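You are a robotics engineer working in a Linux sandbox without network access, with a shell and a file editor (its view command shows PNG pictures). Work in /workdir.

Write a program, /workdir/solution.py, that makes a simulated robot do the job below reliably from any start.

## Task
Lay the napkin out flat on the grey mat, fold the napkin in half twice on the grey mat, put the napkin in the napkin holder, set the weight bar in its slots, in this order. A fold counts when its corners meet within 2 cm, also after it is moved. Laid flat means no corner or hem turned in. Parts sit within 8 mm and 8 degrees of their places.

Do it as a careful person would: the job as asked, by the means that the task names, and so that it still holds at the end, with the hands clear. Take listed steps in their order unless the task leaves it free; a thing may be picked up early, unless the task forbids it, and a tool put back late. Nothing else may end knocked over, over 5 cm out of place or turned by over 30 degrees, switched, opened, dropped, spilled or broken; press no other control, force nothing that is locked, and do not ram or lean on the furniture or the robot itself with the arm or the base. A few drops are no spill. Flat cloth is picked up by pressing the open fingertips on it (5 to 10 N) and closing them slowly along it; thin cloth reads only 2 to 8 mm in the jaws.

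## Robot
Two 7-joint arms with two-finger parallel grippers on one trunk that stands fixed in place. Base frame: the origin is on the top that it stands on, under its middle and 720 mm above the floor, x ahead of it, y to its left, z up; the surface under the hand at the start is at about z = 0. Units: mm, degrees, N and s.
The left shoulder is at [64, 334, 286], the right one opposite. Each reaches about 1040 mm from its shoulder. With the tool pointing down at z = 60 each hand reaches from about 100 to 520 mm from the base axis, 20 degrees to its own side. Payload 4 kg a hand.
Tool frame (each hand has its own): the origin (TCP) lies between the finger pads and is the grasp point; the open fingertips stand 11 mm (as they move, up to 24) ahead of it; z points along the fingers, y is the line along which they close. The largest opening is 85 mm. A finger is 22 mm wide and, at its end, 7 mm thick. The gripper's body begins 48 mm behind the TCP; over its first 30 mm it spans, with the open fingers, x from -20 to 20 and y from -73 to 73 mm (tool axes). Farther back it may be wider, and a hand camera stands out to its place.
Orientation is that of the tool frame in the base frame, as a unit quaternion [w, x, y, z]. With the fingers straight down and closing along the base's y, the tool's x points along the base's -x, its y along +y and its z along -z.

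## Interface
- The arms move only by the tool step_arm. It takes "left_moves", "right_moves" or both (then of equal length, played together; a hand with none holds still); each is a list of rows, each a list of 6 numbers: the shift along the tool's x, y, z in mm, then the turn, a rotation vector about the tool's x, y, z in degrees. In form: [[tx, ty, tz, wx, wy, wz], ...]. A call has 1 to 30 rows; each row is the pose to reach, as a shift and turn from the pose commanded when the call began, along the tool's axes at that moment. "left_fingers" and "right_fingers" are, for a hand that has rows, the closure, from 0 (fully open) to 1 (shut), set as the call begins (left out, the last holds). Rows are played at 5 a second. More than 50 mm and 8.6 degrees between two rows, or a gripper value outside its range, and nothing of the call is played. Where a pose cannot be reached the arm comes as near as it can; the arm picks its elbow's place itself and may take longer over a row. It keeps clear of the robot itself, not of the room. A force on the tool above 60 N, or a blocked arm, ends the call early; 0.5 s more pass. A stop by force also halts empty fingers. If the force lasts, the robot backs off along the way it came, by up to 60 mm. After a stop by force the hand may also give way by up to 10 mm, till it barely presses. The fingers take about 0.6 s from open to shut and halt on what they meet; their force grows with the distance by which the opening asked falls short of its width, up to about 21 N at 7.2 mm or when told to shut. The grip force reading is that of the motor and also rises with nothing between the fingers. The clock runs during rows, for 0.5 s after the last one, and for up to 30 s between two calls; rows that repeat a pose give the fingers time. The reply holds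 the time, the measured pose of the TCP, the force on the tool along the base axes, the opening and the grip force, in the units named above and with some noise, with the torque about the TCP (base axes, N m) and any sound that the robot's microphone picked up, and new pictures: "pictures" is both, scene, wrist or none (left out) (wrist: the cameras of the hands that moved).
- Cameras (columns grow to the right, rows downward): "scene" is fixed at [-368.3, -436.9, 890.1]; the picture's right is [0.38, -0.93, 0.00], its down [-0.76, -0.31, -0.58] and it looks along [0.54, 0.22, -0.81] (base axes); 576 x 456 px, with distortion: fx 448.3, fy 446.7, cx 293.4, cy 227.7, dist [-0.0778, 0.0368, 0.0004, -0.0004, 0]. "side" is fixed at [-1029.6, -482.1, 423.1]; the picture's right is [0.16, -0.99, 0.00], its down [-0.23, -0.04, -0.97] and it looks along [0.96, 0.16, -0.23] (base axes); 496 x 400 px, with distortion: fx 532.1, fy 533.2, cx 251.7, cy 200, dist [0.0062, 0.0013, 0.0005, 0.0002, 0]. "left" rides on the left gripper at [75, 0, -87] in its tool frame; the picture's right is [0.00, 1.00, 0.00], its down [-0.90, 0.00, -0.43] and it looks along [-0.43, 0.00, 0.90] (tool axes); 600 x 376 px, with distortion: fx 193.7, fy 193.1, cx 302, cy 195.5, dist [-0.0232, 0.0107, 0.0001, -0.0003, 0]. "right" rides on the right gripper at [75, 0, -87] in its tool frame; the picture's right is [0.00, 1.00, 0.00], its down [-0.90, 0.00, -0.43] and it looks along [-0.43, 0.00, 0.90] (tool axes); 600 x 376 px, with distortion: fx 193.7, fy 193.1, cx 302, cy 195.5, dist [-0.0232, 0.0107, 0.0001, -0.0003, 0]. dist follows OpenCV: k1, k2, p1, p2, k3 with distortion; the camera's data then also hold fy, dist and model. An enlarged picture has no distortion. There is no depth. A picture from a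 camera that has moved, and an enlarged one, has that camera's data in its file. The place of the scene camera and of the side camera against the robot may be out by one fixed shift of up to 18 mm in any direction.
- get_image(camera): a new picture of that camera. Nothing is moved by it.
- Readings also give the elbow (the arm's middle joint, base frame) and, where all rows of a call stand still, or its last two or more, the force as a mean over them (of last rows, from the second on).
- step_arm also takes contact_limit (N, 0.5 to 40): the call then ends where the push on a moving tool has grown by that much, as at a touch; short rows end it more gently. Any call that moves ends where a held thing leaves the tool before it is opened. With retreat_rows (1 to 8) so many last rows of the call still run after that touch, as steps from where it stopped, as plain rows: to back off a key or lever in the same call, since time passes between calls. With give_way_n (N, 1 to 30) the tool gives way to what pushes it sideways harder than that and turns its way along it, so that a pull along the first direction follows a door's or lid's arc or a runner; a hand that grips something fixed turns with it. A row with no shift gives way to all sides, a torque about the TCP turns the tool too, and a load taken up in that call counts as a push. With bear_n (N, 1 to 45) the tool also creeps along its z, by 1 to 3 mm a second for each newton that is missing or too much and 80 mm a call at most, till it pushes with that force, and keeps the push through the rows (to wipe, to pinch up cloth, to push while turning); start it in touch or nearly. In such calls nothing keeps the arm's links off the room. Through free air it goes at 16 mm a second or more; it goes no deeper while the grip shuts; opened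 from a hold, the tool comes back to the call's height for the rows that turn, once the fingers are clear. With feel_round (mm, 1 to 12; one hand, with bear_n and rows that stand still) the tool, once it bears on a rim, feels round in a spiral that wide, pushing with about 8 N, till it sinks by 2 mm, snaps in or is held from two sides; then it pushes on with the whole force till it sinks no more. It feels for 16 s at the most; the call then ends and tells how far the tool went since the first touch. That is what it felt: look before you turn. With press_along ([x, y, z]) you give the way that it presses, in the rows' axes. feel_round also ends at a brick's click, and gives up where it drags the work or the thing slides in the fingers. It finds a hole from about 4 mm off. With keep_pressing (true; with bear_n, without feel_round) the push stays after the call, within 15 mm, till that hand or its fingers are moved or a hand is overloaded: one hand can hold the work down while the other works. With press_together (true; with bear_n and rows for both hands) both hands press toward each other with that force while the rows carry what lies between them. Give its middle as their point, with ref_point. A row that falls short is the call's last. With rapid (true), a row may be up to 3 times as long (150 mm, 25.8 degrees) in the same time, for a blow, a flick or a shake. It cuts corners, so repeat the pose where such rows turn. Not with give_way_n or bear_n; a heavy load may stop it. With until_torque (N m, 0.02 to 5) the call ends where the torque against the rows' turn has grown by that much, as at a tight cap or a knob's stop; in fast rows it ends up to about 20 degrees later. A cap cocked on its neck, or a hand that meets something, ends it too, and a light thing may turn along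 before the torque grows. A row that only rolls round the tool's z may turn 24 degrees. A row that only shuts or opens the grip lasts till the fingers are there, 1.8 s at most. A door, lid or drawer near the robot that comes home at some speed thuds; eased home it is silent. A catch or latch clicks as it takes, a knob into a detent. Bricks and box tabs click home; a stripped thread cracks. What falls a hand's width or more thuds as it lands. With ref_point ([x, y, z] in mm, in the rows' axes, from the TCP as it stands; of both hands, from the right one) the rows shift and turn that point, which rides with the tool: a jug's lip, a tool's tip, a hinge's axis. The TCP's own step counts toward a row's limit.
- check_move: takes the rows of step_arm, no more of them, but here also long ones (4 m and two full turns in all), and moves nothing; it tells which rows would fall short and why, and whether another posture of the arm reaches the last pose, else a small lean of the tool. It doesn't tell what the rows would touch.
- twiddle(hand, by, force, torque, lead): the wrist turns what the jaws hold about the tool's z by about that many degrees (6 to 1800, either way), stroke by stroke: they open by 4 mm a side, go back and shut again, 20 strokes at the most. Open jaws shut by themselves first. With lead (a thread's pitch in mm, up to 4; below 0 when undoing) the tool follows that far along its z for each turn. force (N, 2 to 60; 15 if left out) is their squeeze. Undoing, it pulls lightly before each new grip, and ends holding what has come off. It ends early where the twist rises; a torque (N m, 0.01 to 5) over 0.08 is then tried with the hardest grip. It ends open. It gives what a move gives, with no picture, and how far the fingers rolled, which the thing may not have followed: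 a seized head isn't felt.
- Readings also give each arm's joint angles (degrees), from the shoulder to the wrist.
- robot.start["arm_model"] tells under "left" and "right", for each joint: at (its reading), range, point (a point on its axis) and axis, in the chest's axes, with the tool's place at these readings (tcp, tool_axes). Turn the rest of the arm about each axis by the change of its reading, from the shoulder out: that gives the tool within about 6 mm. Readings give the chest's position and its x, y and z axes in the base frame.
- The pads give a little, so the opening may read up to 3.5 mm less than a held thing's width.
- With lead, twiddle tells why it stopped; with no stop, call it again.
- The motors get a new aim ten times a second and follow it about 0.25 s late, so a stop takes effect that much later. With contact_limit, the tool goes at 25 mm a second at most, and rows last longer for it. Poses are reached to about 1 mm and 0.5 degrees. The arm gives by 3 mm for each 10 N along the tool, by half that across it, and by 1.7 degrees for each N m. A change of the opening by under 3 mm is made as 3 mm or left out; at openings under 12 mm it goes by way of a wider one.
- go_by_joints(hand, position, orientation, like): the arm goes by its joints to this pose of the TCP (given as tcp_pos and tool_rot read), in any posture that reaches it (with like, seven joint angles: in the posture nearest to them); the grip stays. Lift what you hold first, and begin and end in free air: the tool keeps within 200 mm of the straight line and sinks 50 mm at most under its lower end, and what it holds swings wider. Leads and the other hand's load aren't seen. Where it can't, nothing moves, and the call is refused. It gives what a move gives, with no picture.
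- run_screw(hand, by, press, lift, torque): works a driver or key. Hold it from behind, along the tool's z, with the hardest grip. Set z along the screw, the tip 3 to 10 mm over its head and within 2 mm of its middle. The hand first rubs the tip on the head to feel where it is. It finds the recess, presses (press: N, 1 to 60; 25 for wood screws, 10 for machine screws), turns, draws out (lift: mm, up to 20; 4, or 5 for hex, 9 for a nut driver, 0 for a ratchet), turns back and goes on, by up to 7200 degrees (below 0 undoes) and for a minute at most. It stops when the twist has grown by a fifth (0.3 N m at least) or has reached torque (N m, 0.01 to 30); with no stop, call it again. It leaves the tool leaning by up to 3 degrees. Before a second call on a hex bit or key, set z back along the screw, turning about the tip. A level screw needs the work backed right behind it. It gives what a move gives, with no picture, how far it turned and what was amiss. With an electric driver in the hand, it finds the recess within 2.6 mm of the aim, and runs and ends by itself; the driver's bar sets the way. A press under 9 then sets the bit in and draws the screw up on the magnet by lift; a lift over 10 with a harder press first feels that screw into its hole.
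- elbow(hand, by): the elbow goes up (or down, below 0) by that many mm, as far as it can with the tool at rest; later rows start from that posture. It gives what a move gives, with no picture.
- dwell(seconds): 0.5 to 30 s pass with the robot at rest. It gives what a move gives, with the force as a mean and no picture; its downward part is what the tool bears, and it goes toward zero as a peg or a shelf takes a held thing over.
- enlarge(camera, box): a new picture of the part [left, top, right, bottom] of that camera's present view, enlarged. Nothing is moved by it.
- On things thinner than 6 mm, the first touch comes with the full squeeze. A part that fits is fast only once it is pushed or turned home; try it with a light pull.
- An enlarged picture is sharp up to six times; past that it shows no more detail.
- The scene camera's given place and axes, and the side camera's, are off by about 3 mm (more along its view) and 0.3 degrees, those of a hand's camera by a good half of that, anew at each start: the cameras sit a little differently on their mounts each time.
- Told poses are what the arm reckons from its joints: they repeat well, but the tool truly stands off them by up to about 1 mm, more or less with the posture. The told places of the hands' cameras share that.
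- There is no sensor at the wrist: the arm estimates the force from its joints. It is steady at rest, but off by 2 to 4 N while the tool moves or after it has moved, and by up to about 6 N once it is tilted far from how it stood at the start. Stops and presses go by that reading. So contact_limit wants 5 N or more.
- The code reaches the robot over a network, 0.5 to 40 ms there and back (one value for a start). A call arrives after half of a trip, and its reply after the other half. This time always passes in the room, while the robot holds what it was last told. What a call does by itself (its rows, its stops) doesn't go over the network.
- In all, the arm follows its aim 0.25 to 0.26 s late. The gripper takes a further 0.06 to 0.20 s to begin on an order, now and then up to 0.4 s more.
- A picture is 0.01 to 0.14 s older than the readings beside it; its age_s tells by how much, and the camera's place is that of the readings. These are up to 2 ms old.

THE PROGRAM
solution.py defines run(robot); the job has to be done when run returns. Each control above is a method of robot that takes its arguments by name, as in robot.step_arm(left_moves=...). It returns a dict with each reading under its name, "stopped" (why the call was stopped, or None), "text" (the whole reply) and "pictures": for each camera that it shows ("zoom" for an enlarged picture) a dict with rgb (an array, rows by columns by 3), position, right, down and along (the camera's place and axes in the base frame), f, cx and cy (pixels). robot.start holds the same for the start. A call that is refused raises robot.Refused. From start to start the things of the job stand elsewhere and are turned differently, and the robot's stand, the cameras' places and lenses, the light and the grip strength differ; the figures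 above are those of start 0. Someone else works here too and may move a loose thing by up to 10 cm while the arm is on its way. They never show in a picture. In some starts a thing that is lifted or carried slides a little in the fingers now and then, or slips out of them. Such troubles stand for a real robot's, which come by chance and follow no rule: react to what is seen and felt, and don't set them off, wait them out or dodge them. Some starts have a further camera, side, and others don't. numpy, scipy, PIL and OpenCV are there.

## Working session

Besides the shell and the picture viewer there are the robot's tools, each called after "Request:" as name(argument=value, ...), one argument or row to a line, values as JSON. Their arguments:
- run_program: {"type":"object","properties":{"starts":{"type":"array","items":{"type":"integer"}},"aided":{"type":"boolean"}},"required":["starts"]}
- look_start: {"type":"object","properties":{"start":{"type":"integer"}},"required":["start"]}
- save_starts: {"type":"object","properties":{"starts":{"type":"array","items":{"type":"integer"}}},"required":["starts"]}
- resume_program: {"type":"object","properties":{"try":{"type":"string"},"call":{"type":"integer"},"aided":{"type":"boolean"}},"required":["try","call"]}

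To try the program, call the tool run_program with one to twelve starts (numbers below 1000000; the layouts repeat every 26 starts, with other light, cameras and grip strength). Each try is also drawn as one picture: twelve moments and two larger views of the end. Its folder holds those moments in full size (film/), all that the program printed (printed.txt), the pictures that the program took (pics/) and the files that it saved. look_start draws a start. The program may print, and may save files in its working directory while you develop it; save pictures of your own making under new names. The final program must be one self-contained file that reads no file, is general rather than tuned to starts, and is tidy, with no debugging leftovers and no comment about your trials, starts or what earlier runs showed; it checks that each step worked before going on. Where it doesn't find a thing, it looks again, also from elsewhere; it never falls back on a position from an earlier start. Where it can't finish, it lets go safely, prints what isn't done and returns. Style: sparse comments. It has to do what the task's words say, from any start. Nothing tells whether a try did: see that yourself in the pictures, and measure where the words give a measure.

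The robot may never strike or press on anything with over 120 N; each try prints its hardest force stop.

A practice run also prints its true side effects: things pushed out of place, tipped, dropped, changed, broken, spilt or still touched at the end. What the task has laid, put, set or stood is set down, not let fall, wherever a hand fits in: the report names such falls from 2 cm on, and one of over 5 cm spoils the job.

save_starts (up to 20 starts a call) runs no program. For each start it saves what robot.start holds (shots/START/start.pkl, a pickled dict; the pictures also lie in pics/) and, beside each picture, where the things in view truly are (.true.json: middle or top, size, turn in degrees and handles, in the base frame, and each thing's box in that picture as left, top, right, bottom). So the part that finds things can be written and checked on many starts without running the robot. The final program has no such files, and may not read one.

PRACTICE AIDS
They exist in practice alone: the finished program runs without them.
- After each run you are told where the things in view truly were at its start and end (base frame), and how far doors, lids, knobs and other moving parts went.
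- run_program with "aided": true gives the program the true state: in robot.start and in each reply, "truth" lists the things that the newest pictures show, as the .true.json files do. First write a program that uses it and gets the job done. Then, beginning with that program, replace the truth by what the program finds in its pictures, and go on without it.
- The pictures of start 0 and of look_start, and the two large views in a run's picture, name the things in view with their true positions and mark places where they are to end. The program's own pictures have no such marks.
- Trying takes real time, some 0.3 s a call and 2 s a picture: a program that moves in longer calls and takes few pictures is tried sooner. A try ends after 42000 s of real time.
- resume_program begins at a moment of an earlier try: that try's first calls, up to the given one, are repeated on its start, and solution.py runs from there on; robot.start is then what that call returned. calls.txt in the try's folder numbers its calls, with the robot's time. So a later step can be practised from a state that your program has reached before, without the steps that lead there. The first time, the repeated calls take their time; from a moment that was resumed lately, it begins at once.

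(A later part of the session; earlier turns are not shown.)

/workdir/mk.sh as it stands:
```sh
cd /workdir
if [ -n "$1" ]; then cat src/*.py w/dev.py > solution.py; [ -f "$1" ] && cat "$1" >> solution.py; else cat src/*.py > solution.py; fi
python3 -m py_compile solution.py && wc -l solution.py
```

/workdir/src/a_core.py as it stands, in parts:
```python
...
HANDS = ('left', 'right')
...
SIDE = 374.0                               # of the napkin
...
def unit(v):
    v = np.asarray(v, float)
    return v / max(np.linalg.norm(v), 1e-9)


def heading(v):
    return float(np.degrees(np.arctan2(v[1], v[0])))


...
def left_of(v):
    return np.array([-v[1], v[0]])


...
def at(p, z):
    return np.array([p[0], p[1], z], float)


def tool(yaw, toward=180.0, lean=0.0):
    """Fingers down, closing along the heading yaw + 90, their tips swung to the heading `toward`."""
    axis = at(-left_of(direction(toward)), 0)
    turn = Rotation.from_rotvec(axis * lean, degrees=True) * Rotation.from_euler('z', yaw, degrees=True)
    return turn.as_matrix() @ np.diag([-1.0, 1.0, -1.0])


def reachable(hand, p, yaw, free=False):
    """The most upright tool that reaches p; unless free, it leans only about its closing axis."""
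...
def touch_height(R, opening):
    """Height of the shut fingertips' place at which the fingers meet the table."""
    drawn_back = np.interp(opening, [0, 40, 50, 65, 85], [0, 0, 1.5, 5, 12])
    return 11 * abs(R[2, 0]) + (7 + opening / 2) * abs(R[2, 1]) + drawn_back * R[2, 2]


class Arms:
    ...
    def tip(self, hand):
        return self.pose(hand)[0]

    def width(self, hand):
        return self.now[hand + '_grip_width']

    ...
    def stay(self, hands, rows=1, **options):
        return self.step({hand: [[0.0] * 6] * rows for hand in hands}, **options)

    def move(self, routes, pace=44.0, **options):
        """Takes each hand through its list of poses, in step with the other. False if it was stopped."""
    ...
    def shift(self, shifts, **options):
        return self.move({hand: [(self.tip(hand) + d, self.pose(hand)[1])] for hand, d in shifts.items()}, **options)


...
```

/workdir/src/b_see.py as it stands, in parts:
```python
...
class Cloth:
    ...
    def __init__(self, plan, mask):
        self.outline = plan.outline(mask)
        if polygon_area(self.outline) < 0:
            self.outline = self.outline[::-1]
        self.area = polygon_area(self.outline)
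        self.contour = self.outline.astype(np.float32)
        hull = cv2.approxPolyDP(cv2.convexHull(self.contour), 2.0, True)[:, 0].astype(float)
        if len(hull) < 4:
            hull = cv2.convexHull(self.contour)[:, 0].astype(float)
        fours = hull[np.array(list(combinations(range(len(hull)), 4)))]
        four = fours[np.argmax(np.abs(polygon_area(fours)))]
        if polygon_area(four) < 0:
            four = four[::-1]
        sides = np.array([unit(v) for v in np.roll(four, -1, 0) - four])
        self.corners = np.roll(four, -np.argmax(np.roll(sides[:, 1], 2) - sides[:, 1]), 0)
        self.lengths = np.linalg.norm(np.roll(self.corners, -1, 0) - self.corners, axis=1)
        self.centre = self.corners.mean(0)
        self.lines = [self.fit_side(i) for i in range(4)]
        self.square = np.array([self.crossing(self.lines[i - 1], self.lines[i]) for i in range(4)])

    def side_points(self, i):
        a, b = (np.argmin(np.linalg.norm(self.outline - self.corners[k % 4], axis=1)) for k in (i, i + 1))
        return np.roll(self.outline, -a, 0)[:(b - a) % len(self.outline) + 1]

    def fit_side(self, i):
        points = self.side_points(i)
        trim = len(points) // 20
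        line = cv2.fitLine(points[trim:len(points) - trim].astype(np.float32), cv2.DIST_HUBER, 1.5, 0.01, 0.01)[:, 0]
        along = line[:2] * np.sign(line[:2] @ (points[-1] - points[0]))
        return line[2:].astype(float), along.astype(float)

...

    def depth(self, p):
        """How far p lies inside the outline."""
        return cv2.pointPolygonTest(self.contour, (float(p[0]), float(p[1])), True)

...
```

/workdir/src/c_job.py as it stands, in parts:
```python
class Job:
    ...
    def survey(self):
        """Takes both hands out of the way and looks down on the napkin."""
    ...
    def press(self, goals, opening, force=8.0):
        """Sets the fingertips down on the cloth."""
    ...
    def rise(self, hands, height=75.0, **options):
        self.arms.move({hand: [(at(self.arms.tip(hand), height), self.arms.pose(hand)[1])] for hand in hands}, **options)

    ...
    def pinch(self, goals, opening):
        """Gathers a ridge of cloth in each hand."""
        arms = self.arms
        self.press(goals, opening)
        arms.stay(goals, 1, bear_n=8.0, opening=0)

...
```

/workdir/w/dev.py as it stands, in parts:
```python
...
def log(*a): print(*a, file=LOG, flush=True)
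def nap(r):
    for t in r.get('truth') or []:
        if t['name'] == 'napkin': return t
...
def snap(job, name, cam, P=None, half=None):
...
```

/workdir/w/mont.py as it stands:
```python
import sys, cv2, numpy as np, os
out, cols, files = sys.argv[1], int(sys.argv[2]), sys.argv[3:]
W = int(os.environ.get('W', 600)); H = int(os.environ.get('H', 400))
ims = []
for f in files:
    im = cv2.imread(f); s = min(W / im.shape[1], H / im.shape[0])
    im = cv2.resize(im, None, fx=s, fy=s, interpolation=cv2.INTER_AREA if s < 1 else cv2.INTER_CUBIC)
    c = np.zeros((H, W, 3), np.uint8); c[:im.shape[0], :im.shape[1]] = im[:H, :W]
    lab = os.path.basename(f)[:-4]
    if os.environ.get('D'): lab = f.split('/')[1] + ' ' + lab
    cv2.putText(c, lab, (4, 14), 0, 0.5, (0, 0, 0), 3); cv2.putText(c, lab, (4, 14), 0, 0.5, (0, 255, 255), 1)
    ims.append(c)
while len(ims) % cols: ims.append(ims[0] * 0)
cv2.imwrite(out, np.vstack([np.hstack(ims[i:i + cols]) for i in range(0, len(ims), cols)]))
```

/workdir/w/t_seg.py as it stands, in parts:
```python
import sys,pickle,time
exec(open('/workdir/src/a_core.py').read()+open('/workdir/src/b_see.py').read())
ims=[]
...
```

```bash
cd /workdir; cat runs/016_start12/log.txt; W=500 H=400 python3 w/mont.py w/m0.png 3 runs/016_start12/s0*.png
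```

```text
survey:1         t46.0 r122 l[330,131,387] F[1,1,1] w85.2 r[421,-561,267] F[-1,-1,-1] w85.2 | [[107,82,2],[107,-266,1],[477,-284,1],[478,95,2]] 0.97 19.0
   SEEN area 0.965 corners [[108, 82], [107, -264], [470, -282], [474, 94]] len [347.0, 363.0, 377.0, 366.0] square [[114, 84], [109, -269], [480, -284], [481, 89]]
press:12         t49.7 r126 l[130,49,76] F[-1,2,2] w0.0 r[133,-231,74] F[0,-1,0] w0.0 | [[107,82,2],[107,-266,1],[477,-284,1],[478,95,2]] 0.97 19.0
press:3          t51.6 r130 l[131,49,7] F[0,1,3] w0.0 r[130,-232,9] F[-2,-1,0] w0.0 | [[108,92,2],[107,-266,1],[477,-284,1],[478,95,2]] 0.97 17.0
press:2          t52.5 r132 l[130,48,5] F[0,1,5] w0.0 r[128,-234,7] F[1,0,7] w0.0 | [[109,94,2],[108,-275,1],[477,-284,1],[478,95,2]] 0.97 10.0
press:2          t53.4 r135 l[130,48,5] F[2,0,9] w0.0 r[128,-234,7] F[1,0,10] w0.0 | [[109,94,3],[108,-275,1],[477,-284,1],[478,95,2]] 0.97 10.0
drag:3           t54.7 r139 l[80,65,10] F[-2,1,1] w0.0 r[81,-244,11] F[0,-1,-2] w0.0 | [[87,97,1],[86,-280,1],[459,-287,1],[462,90,2]] 1.0 7.0
slide:3          t55.8 r141 l[130,65,91] F[0,1,1] w0.0 r[130,-244,91] F[-2,-1,1] w0.0 | [[87,97,1],[86,-280,1],[459,-287,1],[462,90,2]] 1.0 7.0
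survey:12        t58.8 r143 l[331,132,387] F[0,2,0] w85.2 r[423,-559,267] F[-2,-2,-2] w85.2 | [[87,97,1],[86,-280,1],[459,-287,1],[462,90,2]] 1.0 7.0
   SEEN area 0.991 corners [[88, 96], [89, -284], [455, -282], [456, 90]] len [380.0, 366.0, 372.0, 369.0] square [[96, 94], [88, -279], [460, -286], [464, 82]]
press:12         t61.9 r146 l[277,43,74] F[-1,1,-1] w50.0 r[277,-236,75] F[0,-1,-1] w50.0 | [[87,97,1],[86,-280,1],[459,-287,1],[462,90,2]] 1.0 7.0
press:4          t63.2 r147 l[279,43,1] F[-2,2,1] w50.0 r[274,-238,2] F[1,-1,1] w50.0 | [[87,97,1],[86,-280,1],[459,-287,1],[462,90,2]] 1.0 7.0
press:2          t64.1 r150 l[279,43,-2] F[-2,1,5] w50.4 r[275,-238,0] F[0,0,8] w50.4 | [[87,97,1],[86,-280,1],[459,-287,1],[462,90,2]] 1.0 7.0
press:2          t65.0 r153 l[279,43,-2] F[-2,2,8] w50.4 r[275,-238,0] F[0,0,8] w50.4 | [[87,97,1],[86,-280,1],[459,-287,1],[462,90,2]] 1.0 7.0
pinch:1          t69.5 r174 l[279,42,1] F[-2,0,7] w2.0 r[275,-237,3] F[0,4,5] w1.6 | [[111,97,1],[108,-279,1],[439,-289,1],[442,90,2]] 0.89 15.0
fold1:2          t70.5 r180 l[279,43,39] F[2,0,2] w2.0 r[274,-238,42] F[1,3,0] w1.6 | [[121,99,1],[116,-277,1],[433,-288,1],[436,89,2]] 0.85 52.0
fold1:9          t72.8 r191 l[430,42,205] F[-1,2,1] w2.0 r[431,-238,204] F[0,0,0] w1.6 | [[393,94,43],[443,-241,35],[467,-282,36],[460,90,42]] 0.14 218.0
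fold1:5          t74.3 r199 l[350,41,125] F[0,2,1] w2.0 r[350,-236,125] F[-1,2,1] w1.6 | [[355,94,1],[336,-248,1],[427,-282,1],[416,93,1]] 0.26 139.0
fold1:7          t76.3 r209 l[233,42,18] F[0,1,1] w2.0 r[232,-238,18] F[-1,1,2] w1.6 | [[350,93,1],[290,-220,3],[399,-285,1],[398,90,1]] 0.48 33.0
fold1:1          t77.6 r215 l[232,43,18] F[-1,1,1] w50.4 r[232,-238,18] F[-1,0,2] w50.4 | [[350,94,1],[290,-221,3],[399,-284,1],[397,90,1]] 0.51 23.0
rise:2           t78.5 r216 l[232,42,76] F[0,2,0] w50.4 r[232,-239,75] F[-1,-3,-1] w50.4 | [[350,94,1],[290,-221,3],[399,-284,1],[397,90,1]] 0.51 23.0
survey:12        t81.5 r218 l[329,131,387] F[1,0,0] w85.2 r[421,-559,270] F[-1,-2,-2] w85.2 | [[350,94,1],[290,-221,3],[399,-284,1],[397,90,1]] 0.51 23.0
   SEEN area 0.496 corners [[209, 74], [224, -290], [398, -278], [392, 88]] len [365.0, 174.0, 366.0, 183.0] square [[204, 80], [224, -282], [404, -284], [403, 90]]
```

View /workdir/w/m0.png

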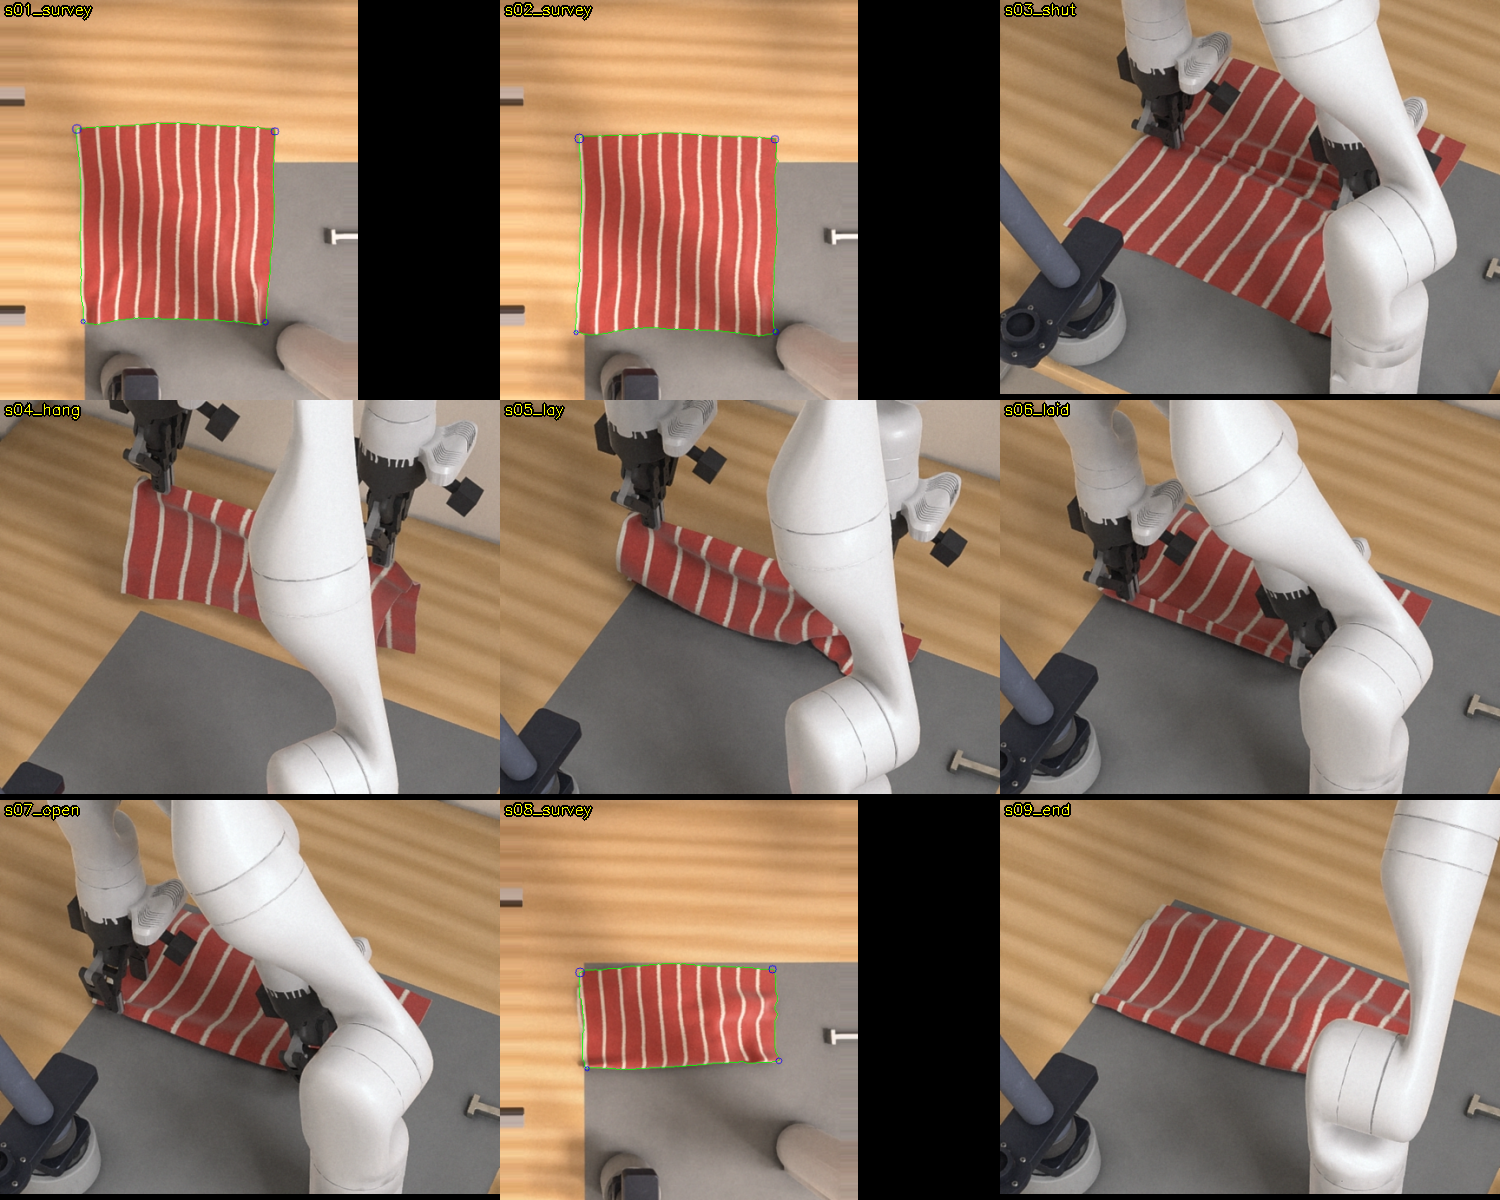

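```bash
cd /workdir && python3 - <<'EOF'
import re
s=open('src/b_see.py').read()
s=s.replace('''        self.lines = [self.fit_side(i) for i in range(4)]
        self.square = np.array([self.crossing(self.lines[i - 1], self.lines[i]) for i in range(4)])
''','''        self.square = np.array([self.sharp_corner(i) for i in range(4)])
''')
a=s.index('    def fit_side'); b=s.index('    def depth')
s=s[:a]+'''    def sharp_corner(self, i):
        """Where the two hems that meet at a corner cross."""
        lines = []
        for side in (i - 1, i):
            points = self.side_points(side)
            away = np.linalg.norm(points - self.corners[i], axis=1)
            points = points[(away > 10) & (away < 60)].astype(np.float32)
            if len(points) < 5:
                return self.corners[i]
            lines.append(cv2.fitLine(points, cv2.DIST_HUBER, 1.5, 0.01, 0.01)[:, 0].astype(float))
        a, b = lines
        t = np.linalg.lstsq(np.array([a[:2], -b[:2]]).T, b[2:] - a[2:], rcond=1e-2)[0]
        crossing = a[2:] + t[0] * a[:2]
        return crossing if np.linalg.norm(crossing - self.corners[i]) < 15 else self.corners[i]

'''+s[b:]
open('src/b_see.py','w').write(s)
EOF
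cat > w/e1.py <<'EOF'

def slide(self):
    c=self.cloth; ins=np.array([25,32.]); a=self.arms
    goals={}; ends={}
    for hand,k,s in(('left',0,1),('right',1,-1)):
        hem=c.hem(k,0); p=c.corners[k]+ins[1]*hem+ins[0]*s*left_of(hem)
        R=tool(0,180,25) if s>0 else tool(0,222,34)
        goals[hand]=(p,R); ends[hand]=((50+ins[0],-91+s*(SIDE/2-2-ins[1])),R)
    self.press(goals,0)
    a.stay(HANDS,2)
    a.move({h:[(at(p,a.tip(h)[2]),R)] for h,(p,R) in ends.items()},pace=15)
    self.arms.shift({h:(50,0,80) for h in HANDS})
def fold1(self):
    c=self.cloth; a=self.arms; q=c.square
    mids={'left':(q[0]+q[3])/2,'right':(q[1]+q[2])/2}
    e=unit(mids['left']-mids['right']); ins=32; w=50
    goals={}
    for hand,s in zip(HANDS,(1,-1)):
        p=mids[hand]-s*ins*e; goals[hand]=(p,reachable(hand,(min(p[0],228),p[1]),heading(e)))
    self.pinch(goals,w)
    snap(self,'shut','scene',(240,-90,0),300)
    y={h:a.tip(h)[1] for h in HANDS}; x0=a.tip('left')[0]
    K=lambda *ks:{h:[((x,y[h],z),goals[h][1]) for x,z in ks] for h in HANDS}
    a.shift({h:(0,0,40) for h in HANDS},pace=20)
    a.move(K((x0+50,130),(x0+130,195),(540,195)),pace=30)
    snap(self,'hang','scene',(500,-90,100),300)
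    a.move(K((500,163),(430,148)),pace=25)
    snap(self,'lay','scene',(450,-90,50),300)
    a.move(K((330,85),(232,18)),pace=25)
    snap(self,'laid','scene',(300,-90,0),300)
    a.stay(HANDS,1,opening=50)
    snap(self,'open','scene',(300,-90,0),300)
    self.rise(HANDS)
def run(robot):
    job=Job(robot)
    job.survey(); slide(job); job.survey(); fold1(job); job.survey()
    snap(job,'end','scene',(300,-90,0),300)
EOF
sh mk.sh w/e1.py
```

```text
458 solution.py
```

Request:
resume_program(
  try="runs/015_start12",
  call=22,
  aided=true,
)

```text
start 12: the program ran to its end; ended at 86 s after 31 calls; force stops 0; side effects: none; picture: runs/017_start12/film.png
truly, at the start (base frame, mm): napkin middle [193.0, -150.0, 11.0], its own corners [[129.0, 37.0, 1.0], [25.0, -216.0, 1.0], [153.0, -303.0, 2.0], [294.0, -48.0, 3.0]], 53% lying open; grey mat top [182.0, -180.0, 0.0], turned -90.0 degrees; napkin holder top [100.0, -580.0, 4.0], turned -90.0 degrees; weight bar middle [278.0, -510.0, 17.0], turned 93.0 degrees; napkin holder middle [100.0, -580.0, 21.0], turned -90.0 degrees
truly, at the end (base frame, mm): napkin middle [350.0, 16.0, 9.0], its own corners [[301.0, 208.0, 1.0], [246.0, 65.0, 1.0], [454.0, -169.0, 1.0], [373.0, 147.0, 13.0]], 42% lying open; grey mat top [182.0, -180.0, 0.0], turned -90.0 degrees; napkin holder top [100.0, -580.0, 4.0], turned -90.0 degrees; weight bar middle [278.0, -510.0, 17.0], turned 93.0 degrees; napkin holder middle [100.0, -580.0, 21.0], turned -90.0 degrees
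```

```bash
cd /workdir; d=$(ls -d runs/* | tail -1); echo $d; cat $d/log.txt; W=500 H=400 python3 w/mont.py w/m0.png 3 $d/s0*.png
```

```text
runs/017_start12
survey:1         t46.0 r1 l[330,130,388] F[0,1,0] w85.2 r[421,-560,268] F[-2,-1,-1] w85.2 | [[107,82,2],[107,-266,1],[477,-284,1],[478,95,2]] 0.97 19.0
   SEEN area 0.964 corners [[108, 82], [110, -266], [472, -282], [474, 94]] len [348.0, 362.0, 377.0, 366.0] square [[101, 79], [101, -264], [474, -283], [475, 96]]
press:12         t49.7 r4 l[131,49,75] F[0,2,1] w0.0 r[131,-232,72] F[0,-1,0] w0.0 | [[107,82,2],[107,-266,1],[477,-284,1],[478,95,2]] 0.97 19.0
press:3          t50.8 r6 l[132,48,7] F[0,1,2] w0.0 r[131,-231,9] F[-3,-1,1] w0.0 | [[108,90,1],[107,-266,1],[477,-284,1],[478,95,2]] 0.97 17.0
press:2          t51.8 r8 l[131,49,5] F[0,0,3] w0.0 r[129,-233,6] F[0,0,8] w0.0 | [[109,94,2],[109,-275,1],[477,-284,1],[478,95,2]] 0.97 10.0
press:2          t52.7 r11 l[131,49,5] F[1,2,10] w0.0 r[129,-233,6] F[0,0,7] w0.0 | [[109,94,2],[109,-275,1],[477,-284,1],[478,95,2]] 0.97 10.0
slide:2          t53.6 r13 l[131,49,5] F[1,2,10] w0.0 r[129,-233,6] F[0,0,7] w0.0 | [[109,94,2],[109,-275,1],[477,-284,1],[478,95,2]] 0.97 10.0
slide:4          t54.9 r17 l[77,57,5] F[1,-7,10] w0.0 r[76,-242,6] F[3,5,6] w0.0 | [[53,96,1],[57,-284,1],[421,-286,1],[431,90,2]] 0.98 9.0
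slide:3          t56.0 r20 l[124,61,82] F[0,1,1] w0.0 r[124,-245,84] F[-1,0,0] w0.0 | [[48,83,1],[54,-284,1],[423,-286,1],[426,91,2]] 0.99 8.0
survey:12        t59.8 r29 l[330,130,388] F[-2,1,-1] w85.2 r[423,-558,267] F[-1,0,0] w84.8 | [[48,83,1],[54,-284,1],[423,-286,1],[426,91,2]] 0.99 8.0
   SEEN area 0.982 corners [[48, 80], [56, -284], [419, -284], [420, 90]] len [365.0, 363.0, 374.0, 372.0] square [[44, 83], [48, -285], [421, -286], [423, 91]]
press:12         t62.9 r35 l[233,55,74] F[-1,1,1] w50.0 r[234,-252,76] F[-1,-2,1] w50.0 | [[48,83,1],[54,-284,1],[423,-286,1],[426,91,2]] 0.99 8.0
press:4          t64.3 r38 l[234,55,1] F[1,1,3] w50.0 r[234,-254,6] F[0,-1,1] w50.0 | [[48,83,1],[54,-284,1],[423,-286,1],[426,91,2]] 0.99 8.0
press:2          t65.2 r41 l[234,55,-2] F[-1,3,3] w50.0 r[234,-255,2] F[0,1,5] w50.4 | [[48,83,1],[54,-284,1],[423,-286,1],[426,91,2]] 0.99 8.0
press:2          t66.2 r43 l[234,55,-2] F[0,3,9] w50.4 r[234,-255,2] F[-1,2,8] w50.8 | [[48,83,1],[54,-284,1],[423,-286,1],[426,91,2]] 0.99 8.0
pinch:1          t71.7 r67 l[235,54,1] F[-1,1,8] w4.0 r[234,-254,5] F[-1,-1,9] w4.0 | [[77,90,1],[85,-288,1],[405,-288,1],[404,91,2]] 0.87 24.0
fold1:2          t72.6 r73 l[235,55,38] F[1,3,1] w2.8 r[234,-255,43] F[-2,-1,0] w0.0 | [[84,94,1],[81,-279,1],[406,-278,1],[395,100,2]] 0.85 50.0 STOP stopped in row 2 (right hand): the held thing left the tool; the comma
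fold1:14         t76.1 r87 l[540,54,194] F[0,0,2] w2.8 r[540,-254,195] F[-2,0,0] w0.0 | [[604,100,74],[292,71,1],[429,-184,1],[626,103,50]] 0.4 205.0
fold1:6          t77.8 r94 l[430,53,148] F[0,1,1] w2.8 r[429,-254,148] F[1,0,0] w0.0 | [[487,137,30],[292,71,1],[429,-184,1],[487,133,2]] 0.38 159.0
fold1:10         t80.4 r105 l[232,53,18] F[1,0,0] w2.8 r[231,-255,20] F[-1,-2,0] w0.0 | [[300,208,1],[246,65,1],[454,-169,1],[371,146,15]] 0.41 53.0
fold1:1          t81.5 r108 l[232,53,18] F[2,0,0] w50.4 r[232,-255,20] F[-1,-2,-1] w50.4 | [[301,208,1],[246,65,1],[454,-169,1],[373,147,13]] 0.42 51.0
rise:2           t82.4 r109 l[232,53,75] F[1,0,2] w50.4 r[231,-255,75] F[-2,-1,1] w50.4 | [[301,208,1],[246,65,1],[454,-169,1],[373,147,13]] 0.42 51.0
survey:12        t85.5 r111 l[332,131,387] F[-1,2,1] w85.2 r[422,-560,268] F[-2,-1,0] w85.2 | [[301,208,1],[246,65,1],[454,-169,1],[373,147,13]] 0.42 51.0
   SEEN area 0.404 corners [[314, 196], [204, 68], [372, -164], [466, -8]] len [168.0, 287.0, 182.0, 254.0] square [[314, 196], [200, 73], [362, -161], [465, -8]]
```

View /workdir/w/m0.png

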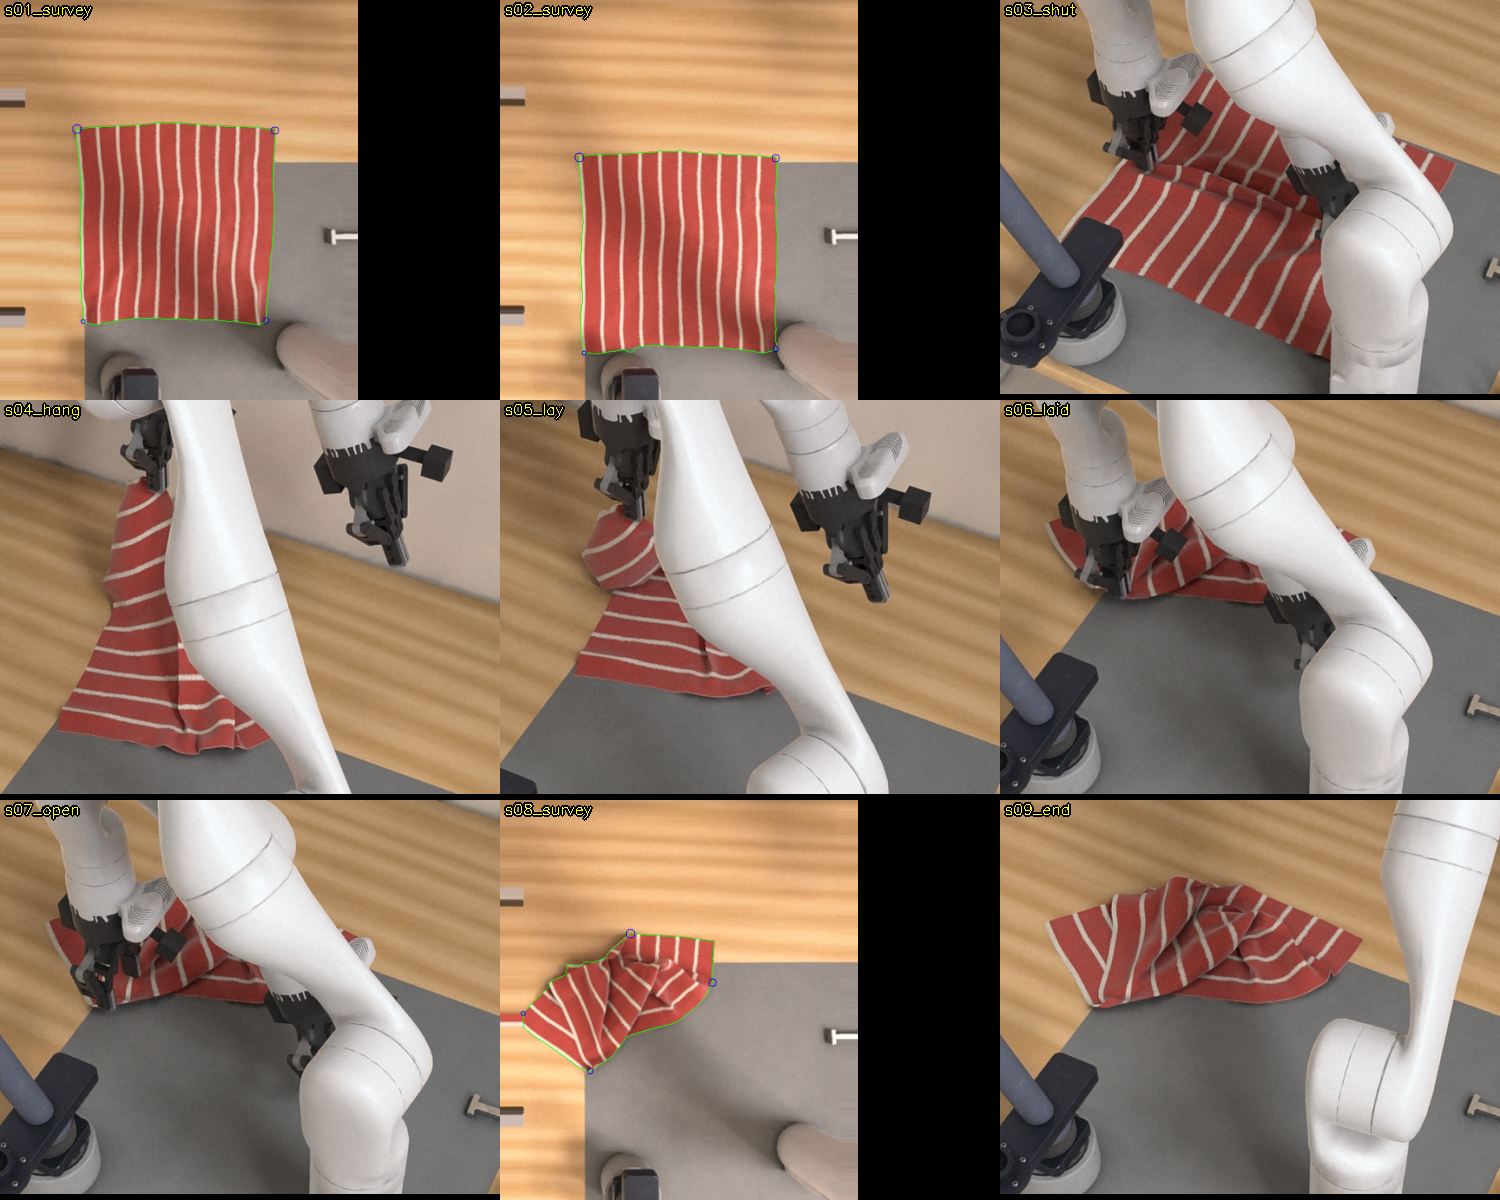

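```bash
cd /workdir
grep -n enlarge runs/017_start12/calls.txt | head -5
cat > w/e2.py <<'EOF'

def trial(self,w,lean,force,ins):
    a=self.arms; C=np.array(nap(a.now)['own_corners'])[:,:2]
    mids={'left':(C[0]+C[3])/2,'right':(C[1]+C[2])/2}
    e=unit(mids['left']-mids['right'])
    goals={h:(mids[h]-s*ins*e+[dx,0],tool(90,90*s,lean)) for h,s in zip(HANDS,(1,-1)) for dx in [np.random.uniform(-8,8)]}
    log('TRIAL',w,lean,force,ins)
    self.press(goals,w,force)
    z={h:a.tip(h)[2] for h in HANDS}
    a.stay(HANDS,1,bear_n=force,opening=0); w0=[a.width(h) for h in HANDS]
    for h in HANDS: snap(self,'shut_%d_%d_%s'%(w,lean,h),h,a.tip(h),35)
    a.shift({h:(0,0,30) for h in HANDS},pace=20)
    a.shift({h:(0,0,30) for h in HANDS},pace=20); w1=[a.width(h) for h in HANDS]
    log('RESULT',w,lean,force,ins,w0,w1)
    a.move({h:[(at(a.tip(h),touch_height(goals[h][1],0)+3),goals[h][1])] for h in HANDS},pace=20)
    a.stay(HANDS,2,bear_n=5)
    a.stay(HANDS,1,bear_n=5,opening=w)
    self.rise(HANDS,50)
def run(robot):
    job=Job(robot)
    job.arms.stay(HANDS,1)
    for w,lean in((50,22),(65,22),(85,22),(40,22),(50,22),(65,22)):
        trial(job,w,lean,8,35)
    job.survey()
EOF
sh mk.sh w/e2.py
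```

```text
2:2 3.0 s enlarge
9:9 17.7 s enlarge
22:22 45.3 s enlarge
24:24 46.0 s enlarge
33:33 59.8 s enlarge
445 solution.py
```

Request:
resume_program(
  try="runs/017_start12",
  call=33,
  aided=true,
)

```text
start 12: the program ran to its end; ended at 149 s after 105 calls; force stops 0; side effects: nh napkin is still touched; picture: runs/018_start12/film.png
truly, at the start (base frame, mm): napkin middle [193.0, -150.0, 11.0], its own corners [[129.0, 37.0, 1.0], [25.0, -216.0, 1.0], [153.0, -303.0, 2.0], [294.0, -48.0, 3.0]], 53% lying open; grey mat top [182.0, -180.0, 0.0], turned -90.0 degrees; napkin holder top [100.0, -580.0, 4.0], turned -90.0 degrees; weight bar middle [278.0, -510.0, 17.0], turned 93.0 degrees; napkin holder middle [100.0, -580.0, 21.0], turned -90.0 degrees
truly, at the end (base frame, mm): napkin middle [231.0, -92.0, 2.0], its own corners [[34.0, 74.0, 1.0], [60.0, -283.0, 1.0], [434.0, -254.0, 1.0], [368.0, 120.0, 2.0]], 94% lying open; grey mat top [182.0, -180.0, 0.0], turned -90.0 degrees; napkin holder top [100.0, -580.0, 4.0], turned -90.0 degrees; weight bar middle [278.0, -510.0, 17.0], turned 93.0 degrees; napkin holder middle [100.0, -580.0, 21.0], turned -90.0 degrees
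```

```bash
cd /workdir; d=$(ls -d runs/* | tail -1); echo $d; grep -v '^press' $d/log.txt | cut -c1-170; W=450 H=282 python3 w/mont.py w/m0.png 4 $d/s*.png
```

```text
runs/018_start12
run:1            t60.5 r29 l[330,130,388] F[-2,1,-1] w85.2 r[423,-558,267] F[-1,0,0] w84.8 | [[48,83,1],[54,-284,1],[423,-286,1],[426,91,2]] 0.99 8.0
TRIAL 50 22 8 35
    TEXT left hand out of reach, approached as far as the arm can: row 12 (row 12: the arm would meet the other arm; short by 22.0 mm and 3.0 degrees)
    TEXT left hand out of reach, approached as far as the arm can: row 1 (row 1: the arm would meet the other arm; short by 20.0 mm and 1.0 degrees)
trial:1          t71.2 r52 l[239,62,71] F[1,0,2] w0.0 r[234,-254,44] F[-2,0,2] w0.0 | [[48,83,1],[54,-284,1],[423,-286,1],[426,91,2]] 0.99 8.0
trial:2          t72.2 r56 l[239,63,100] F[1,-1,0] w0.0 r[234,-255,74] F[0,0,0] w0.0 | [[48,83,1],[54,-284,1],[423,-286,1],[426,91,2]] 0.99 8.0
trial:2          t73.1 r58 l[239,62,131] F[1,3,2] w0.0 r[234,-255,104] F[0,-1,0] w0.0 | [[48,83,1],[54,-284,1],[423,-286,1],[426,91,2]] 0.99 8.0
RESULT 50 22 8 35 [0.0, 0.0] [0.0, 0.0]
trial:7          t74.4 r62 l[238,63,64] F[1,3,2] w0.0 r[234,-255,48] F[-1,0,2] w0.0 | [[48,83,1],[54,-284,1],[423,-286,1],[426,91,2]] 0.99 8.0
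    TEXT left hand out of reach, approached as far as the arm can: row 4 (row 4: the arm would meet the other arm; short by 4.0 mm and 0.0 degrees)
trial:2          t75.3 r64 l[238,64,62] F[3,2,2] w0.0 r[234,-255,47] F[-1,0,1] w0.0 | [[48,83,1],[54,-284,1],[423,-286,1],[426,91,2]] 0.99 8.0
trial:1          t76.4 r67 l[238,64,60] F[1,2,3] w50.4 r[234,-255,45] F[-1,2,1] w50.4 | [[48,83,1],[54,-284,1],[423,-286,1],[426,91,2]] 0.99 8.0
rise:1           t77.1 r69 l[238,65,50] F[-1,1,0] w50.4 r[235,-256,49] F[-2,0,0] w50.4 | [[48,83,1],[54,-284,1],[423,-286,1],[426,91,2]] 0.99 8.0
TRIAL 65 22 8 35
    TEXT left hand out of reach, approached as far as the arm can: row 1 (row 1: the arm would meet the other arm; short by 19.0 mm and 1.0 degrees)
trial:1          t83.5 r82 l[238,74,23] F[0,2,0] w0.0 r[235,-263,8] F[-1,-1,1] w0.0 | [[48,83,1],[54,-284,1],[423,-286,1],[426,91,2]] 0.99 8.0
trial:2          t84.5 r86 l[239,74,53] F[1,0,0] w0.0 r[235,-262,38] F[0,0,-1] w0.0 | [[48,83,1],[54,-284,1],[423,-286,1],[426,91,2]] 0.99 8.0
trial:2          t85.4 r89 l[238,74,84] F[0,3,2] w0.0 r[235,-262,69] F[-3,0,1] w0.0 | [[48,83,1],[54,-284,1],[423,-286,1],[426,91,2]] 0.99 8.0
RESULT 65 22 8 35 [0.0, 0.0] [0.0, 0.0]
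trial:4          t86.8 r92 l[238,74,7] F[2,0,1] w0.0 r[235,-263,6] F[-2,0,0] w0.0 | [[48,83,1],[54,-284,1],[423,-286,1],[426,91,2]] 0.99 8.0
trial:2          t87.7 r95 l[239,75,5] F[0,1,2] w0.0 r[235,-263,5] F[-2,1,3] w0.0 | [[48,83,1],[54,-284,1],[423,-286,1],[426,91,2]] 0.99 8.0
trial:1          t89.0 r98 l[238,75,4] F[0,1,0] w65.2 r[235,-264,1] F[-2,0,-1] w64.8 | [[49,83,1],[62,-284,1],[424,-284,1],[424,93,2]] 0.98 12.0
rise:2           t90.0 r100 l[238,75,51] F[2,1,2] w65.2 r[234,-264,50] F[-1,-1,0] w65.2 | [[49,83,1],[62,-284,1],[424,-284,1],[424,93,2]] 0.98 12.0
TRIAL 85 22 8 35
    TEXT left hand out of reach, approached as far as the arm can: row 1 (row 1: the arm would meet the other arm; short by 29.0 mm and 0.0 degrees)
    TEXT left hand out of reach, approached as far as the arm can: row 1 (row 1: the arm would meet the other arm; short by 17.0 mm and 0.0 degrees)
trial:1          t97.8 r127 l[240,76,26] F[1,2,2] w0.0 r[238,-264,9] F[-1,-2,1] w0.0 | [[49,83,1],[62,-284,1],[424,-284,1],[424,93,2]] 0.98 12.0
trial:2          t98.8 r133 l[239,77,57] F[1,0,0] w0.0 r[238,-264,39] F[0,-2,1] w0.0 | [[49,83,1],[62,-284,1],[424,-284,1],[424,93,2]] 0.98 12.0
trial:2          t99.7 r136 l[240,76,87] F[1,2,2] w0.0 r[238,-264,69] F[-1,0,2] w0.0 | [[49,83,1],[62,-284,1],[424,-284,1],[424,93,2]] 0.98 12.0
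RESULT 85 22 8 35 [0.0, 0.0] [0.0, 0.0]
trial:4          t101.0 r141 l[239,77,6] F[0,2,1] w0.0 r[238,-264,6] F[0,2,1] w0.0 | [[49,83,1],[62,-284,1],[424,-284,1],[424,93,2]] 0.98 12.0
trial:2          t101.9 r145 l[240,77,5] F[0,2,8] w0.0 r[238,-264,5] F[-1,2,1] w0.0 | [[49,83,1],[62,-284,1],[424,-284,1],[424,93,2]] 0.98 12.0
trial:1          t103.2 r150 l[239,78,3] F[1,2,2] w85.2 r[238,-265,3] F[-1,0,2] w84.8 | [[39,74,1],[61,-284,1],[435,-270,1],[398,108,2]] 0.97 18.0
rise:2           t104.2 r153 l[239,78,51] F[2,1,1] w85.2 r[238,-266,51] F[0,-2,1] w85.2 | [[39,74,1],[61,-284,1],[435,-270,1],[398,108,2]] 0.97 16.0
TRIAL 40 22 8 35
    TEXT left hand out of reach, approached as far as the arm can: row 1 (row 1: the arm would meet the other arm; short by 31.0 mm and 0.0 degrees)
trial:1          t110.8 r175 l[235,83,30] F[2,3,2] w0.0 r[238,-264,44] F[1,-2,2] w0.0 | [[39,74,1],[61,-284,1],[435,-270,1],[398,108,2]] 0.97 16.0
trial:2          t111.8 r182 l[236,83,61] F[0,1,3] w0.0 r[239,-264,74] F[0,0,2] w0.0 | [[39,74,1],[61,-284,1],[435,-270,1],[398,108,2]] 0.97 16.0
trial:2          t112.7 r185 l[236,83,90] F[2,1,0] w0.0 r[239,-264,104] F[0,-1,0] w0.0 | [[39,74,1],[61,-284,1],[435,-270,1],[398,108,2]] 0.97 16.0
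RESULT 40 22 8 35 [0.0, 0.0] [0.0, 0.0]
trial:5          t114.3 r191 l[236,83,7] F[0,2,2] w0.0 r[239,-264,8] F[1,0,2] w0.0 | [[39,74,1],[61,-284,1],[435,-270,1],[398,108,2]] 0.97 16.0
trial:2          t115.2 r195 l[236,84,5] F[2,0,3] w0.0 r[239,-264,6] F[1,0,2] w0.0 | [[39,74,1],[61,-284,1],[435,-270,1],[398,108,2]] 0.97 16.0
trial:1          t116.3 r199 l[236,86,4] F[1,2,3] w40.0 r[239,-265,4] F[0,1,2] w40.0 | [[38,74,1],[61,-284,1],[432,-270,1],[397,107,2]] 0.97 16.0
rise:2           t117.3 r203 l[236,85,50] F[-1,0,1] w40.0 r[239,-264,50] F[2,1,0] w40.0 | [[38,74,1],[61,-284,1],[432,-270,1],[397,107,2]] 0.97 16.0
TRIAL 50 22 8 35
trial:1          t123.8 r228 l[234,94,22] F[1,2,2] w0.0 r[240,-270,27] F[0,-2,-1] w0.0 | [[38,74,1],[61,-284,1],[432,-270,1],[397,107,2]] 0.97 16.0
trial:2          t124.8 r235 l[234,93,53] F[1,1,2] w0.0 r[240,-270,57] F[-2,-1,0] w0.0 | [[38,74,1],[61,-284,1],[432,-270,1],[397,107,2]] 0.97 16.0
trial:2          t125.8 r238 l[235,93,82] F[0,0,1] w0.0 r[240,-270,88] F[0,0,1] w0.0 | [[38,74,1],[61,-284,1],[432,-270,1],[397,107,2]] 0.97 16.0
RESULT 50 22 8 35 [0.0, 0.0] [0.0, 0.0]
trial:5          t127.4 r245 l[234,93,7] F[1,2,0] w0.0 r[240,-270,7] F[-1,0,1] w0.0 | [[38,74,1],[61,-284,1],[432,-270,1],[397,107,2]] 0.97 16.0
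trial:2          t128.3 r249 l[234,95,4] F[-1,2,4] w0.0 r[240,-272,5] F[-2,0,1] w0.0 | [[38,74,1],[61,-284,1],[432,-270,1],[397,107,2]] 0.97 16.0
trial:1          t129.6 r255 l[234,95,3] F[-1,1,2] w50.0 r[240,-271,5] F[-2,0,0] w49.6 | [[37,74,1],[60,-283,1],[434,-263,1],[382,114,2]] 0.95 19.0
rise:2           t130.6 r259 l[234,95,50] F[2,3,2] w50.0 r[240,-271,51] F[-1,-2,1] w49.6 | [[37,74,1],[60,-283,1],[434,-263,1],[382,114,2]] 0.95 17.0
TRIAL 65 22 8 35
    TEXT left hand out of reach, approached as far as the arm can: row 1 (row 1: the arm would meet the other arm; short by 3.0 mm and 0.0 degrees)
trial:1          t138.7 r289 l[223,86,46] F[0,2,2] w0.0 r[238,-260,48] F[0,0,1] w0.0 | [[37,74,1],[60,-283,1],[434,-263,1],[382,114,2]] 0.95 17.0
trial:2          t139.7 r295 l[223,86,76] F[0,2,1] w0.0 r[239,-260,78] F[0,-1,-1] w0.0 | [[37,74,1],[60,-283,1],[434,-263,1],[382,114,2]] 0.95 17.0
trial:2          t140.6 r299 l[223,86,107] F[0,0,2] w0.0 r[238,-260,107] F[0,-2,-1] w0.0 | [[37,74,1],[60,-283,1],[434,-263,1],[382,114,2]] 0.95 17.0
RESULT 65 22 8 35 [0.0, 0.0] [0.0, 0.0]
trial:6          t142.4 r306 l[223,87,6] F[-1,3,1] w0.0 r[239,-260,7] F[-1,-1,2] w0.0 | [[37,74,1],[60,-283,1],[434,-263,1],[382,114,2]] 0.95 17.0
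trial:2          t143.3 r310 l[224,86,5] F[0,3,10] w0.0 r[239,-261,6] F[-1,-1,3] w0.0 | [[37,74,1],[60,-283,1],[434,-263,1],[382,114,2]] 0.95 17.0
trial:1          t144.7 r316 l[223,88,2] F[-2,3,1] w65.2 r[238,-262,4] F[-1,0,1] w64.8 | [[34,74,1],[60,-283,1],[434,-254,1],[368,120,2]] 0.94 26.0
rise:2           t145.6 r319 l[223,88,50] F[0,2,1] w65.2 r[238,-262,51] F[0,-4,-1] w64.8 | [[34,74,1],[60,-283,1],[434,-254,1],[368,120,2]] 0.94 20.0
survey:12        t149.2 r332 l[331,130,387] F[-3,0,1] w85.2 r[421,-560,268] F[0,-2,-1] w85.2 | [[34,74,1],[60,-283,1],[434,-254,1],[368,120,2]] 0.94 20.0
   SEEN area 0.937 corners [[35, 73], [62, -284], [430, -251], [364, 118]] len [358.0, 369.0, 375.0, 332.0] square [[27, 74], [51, -287], [432, -255], [365, 120]]
```

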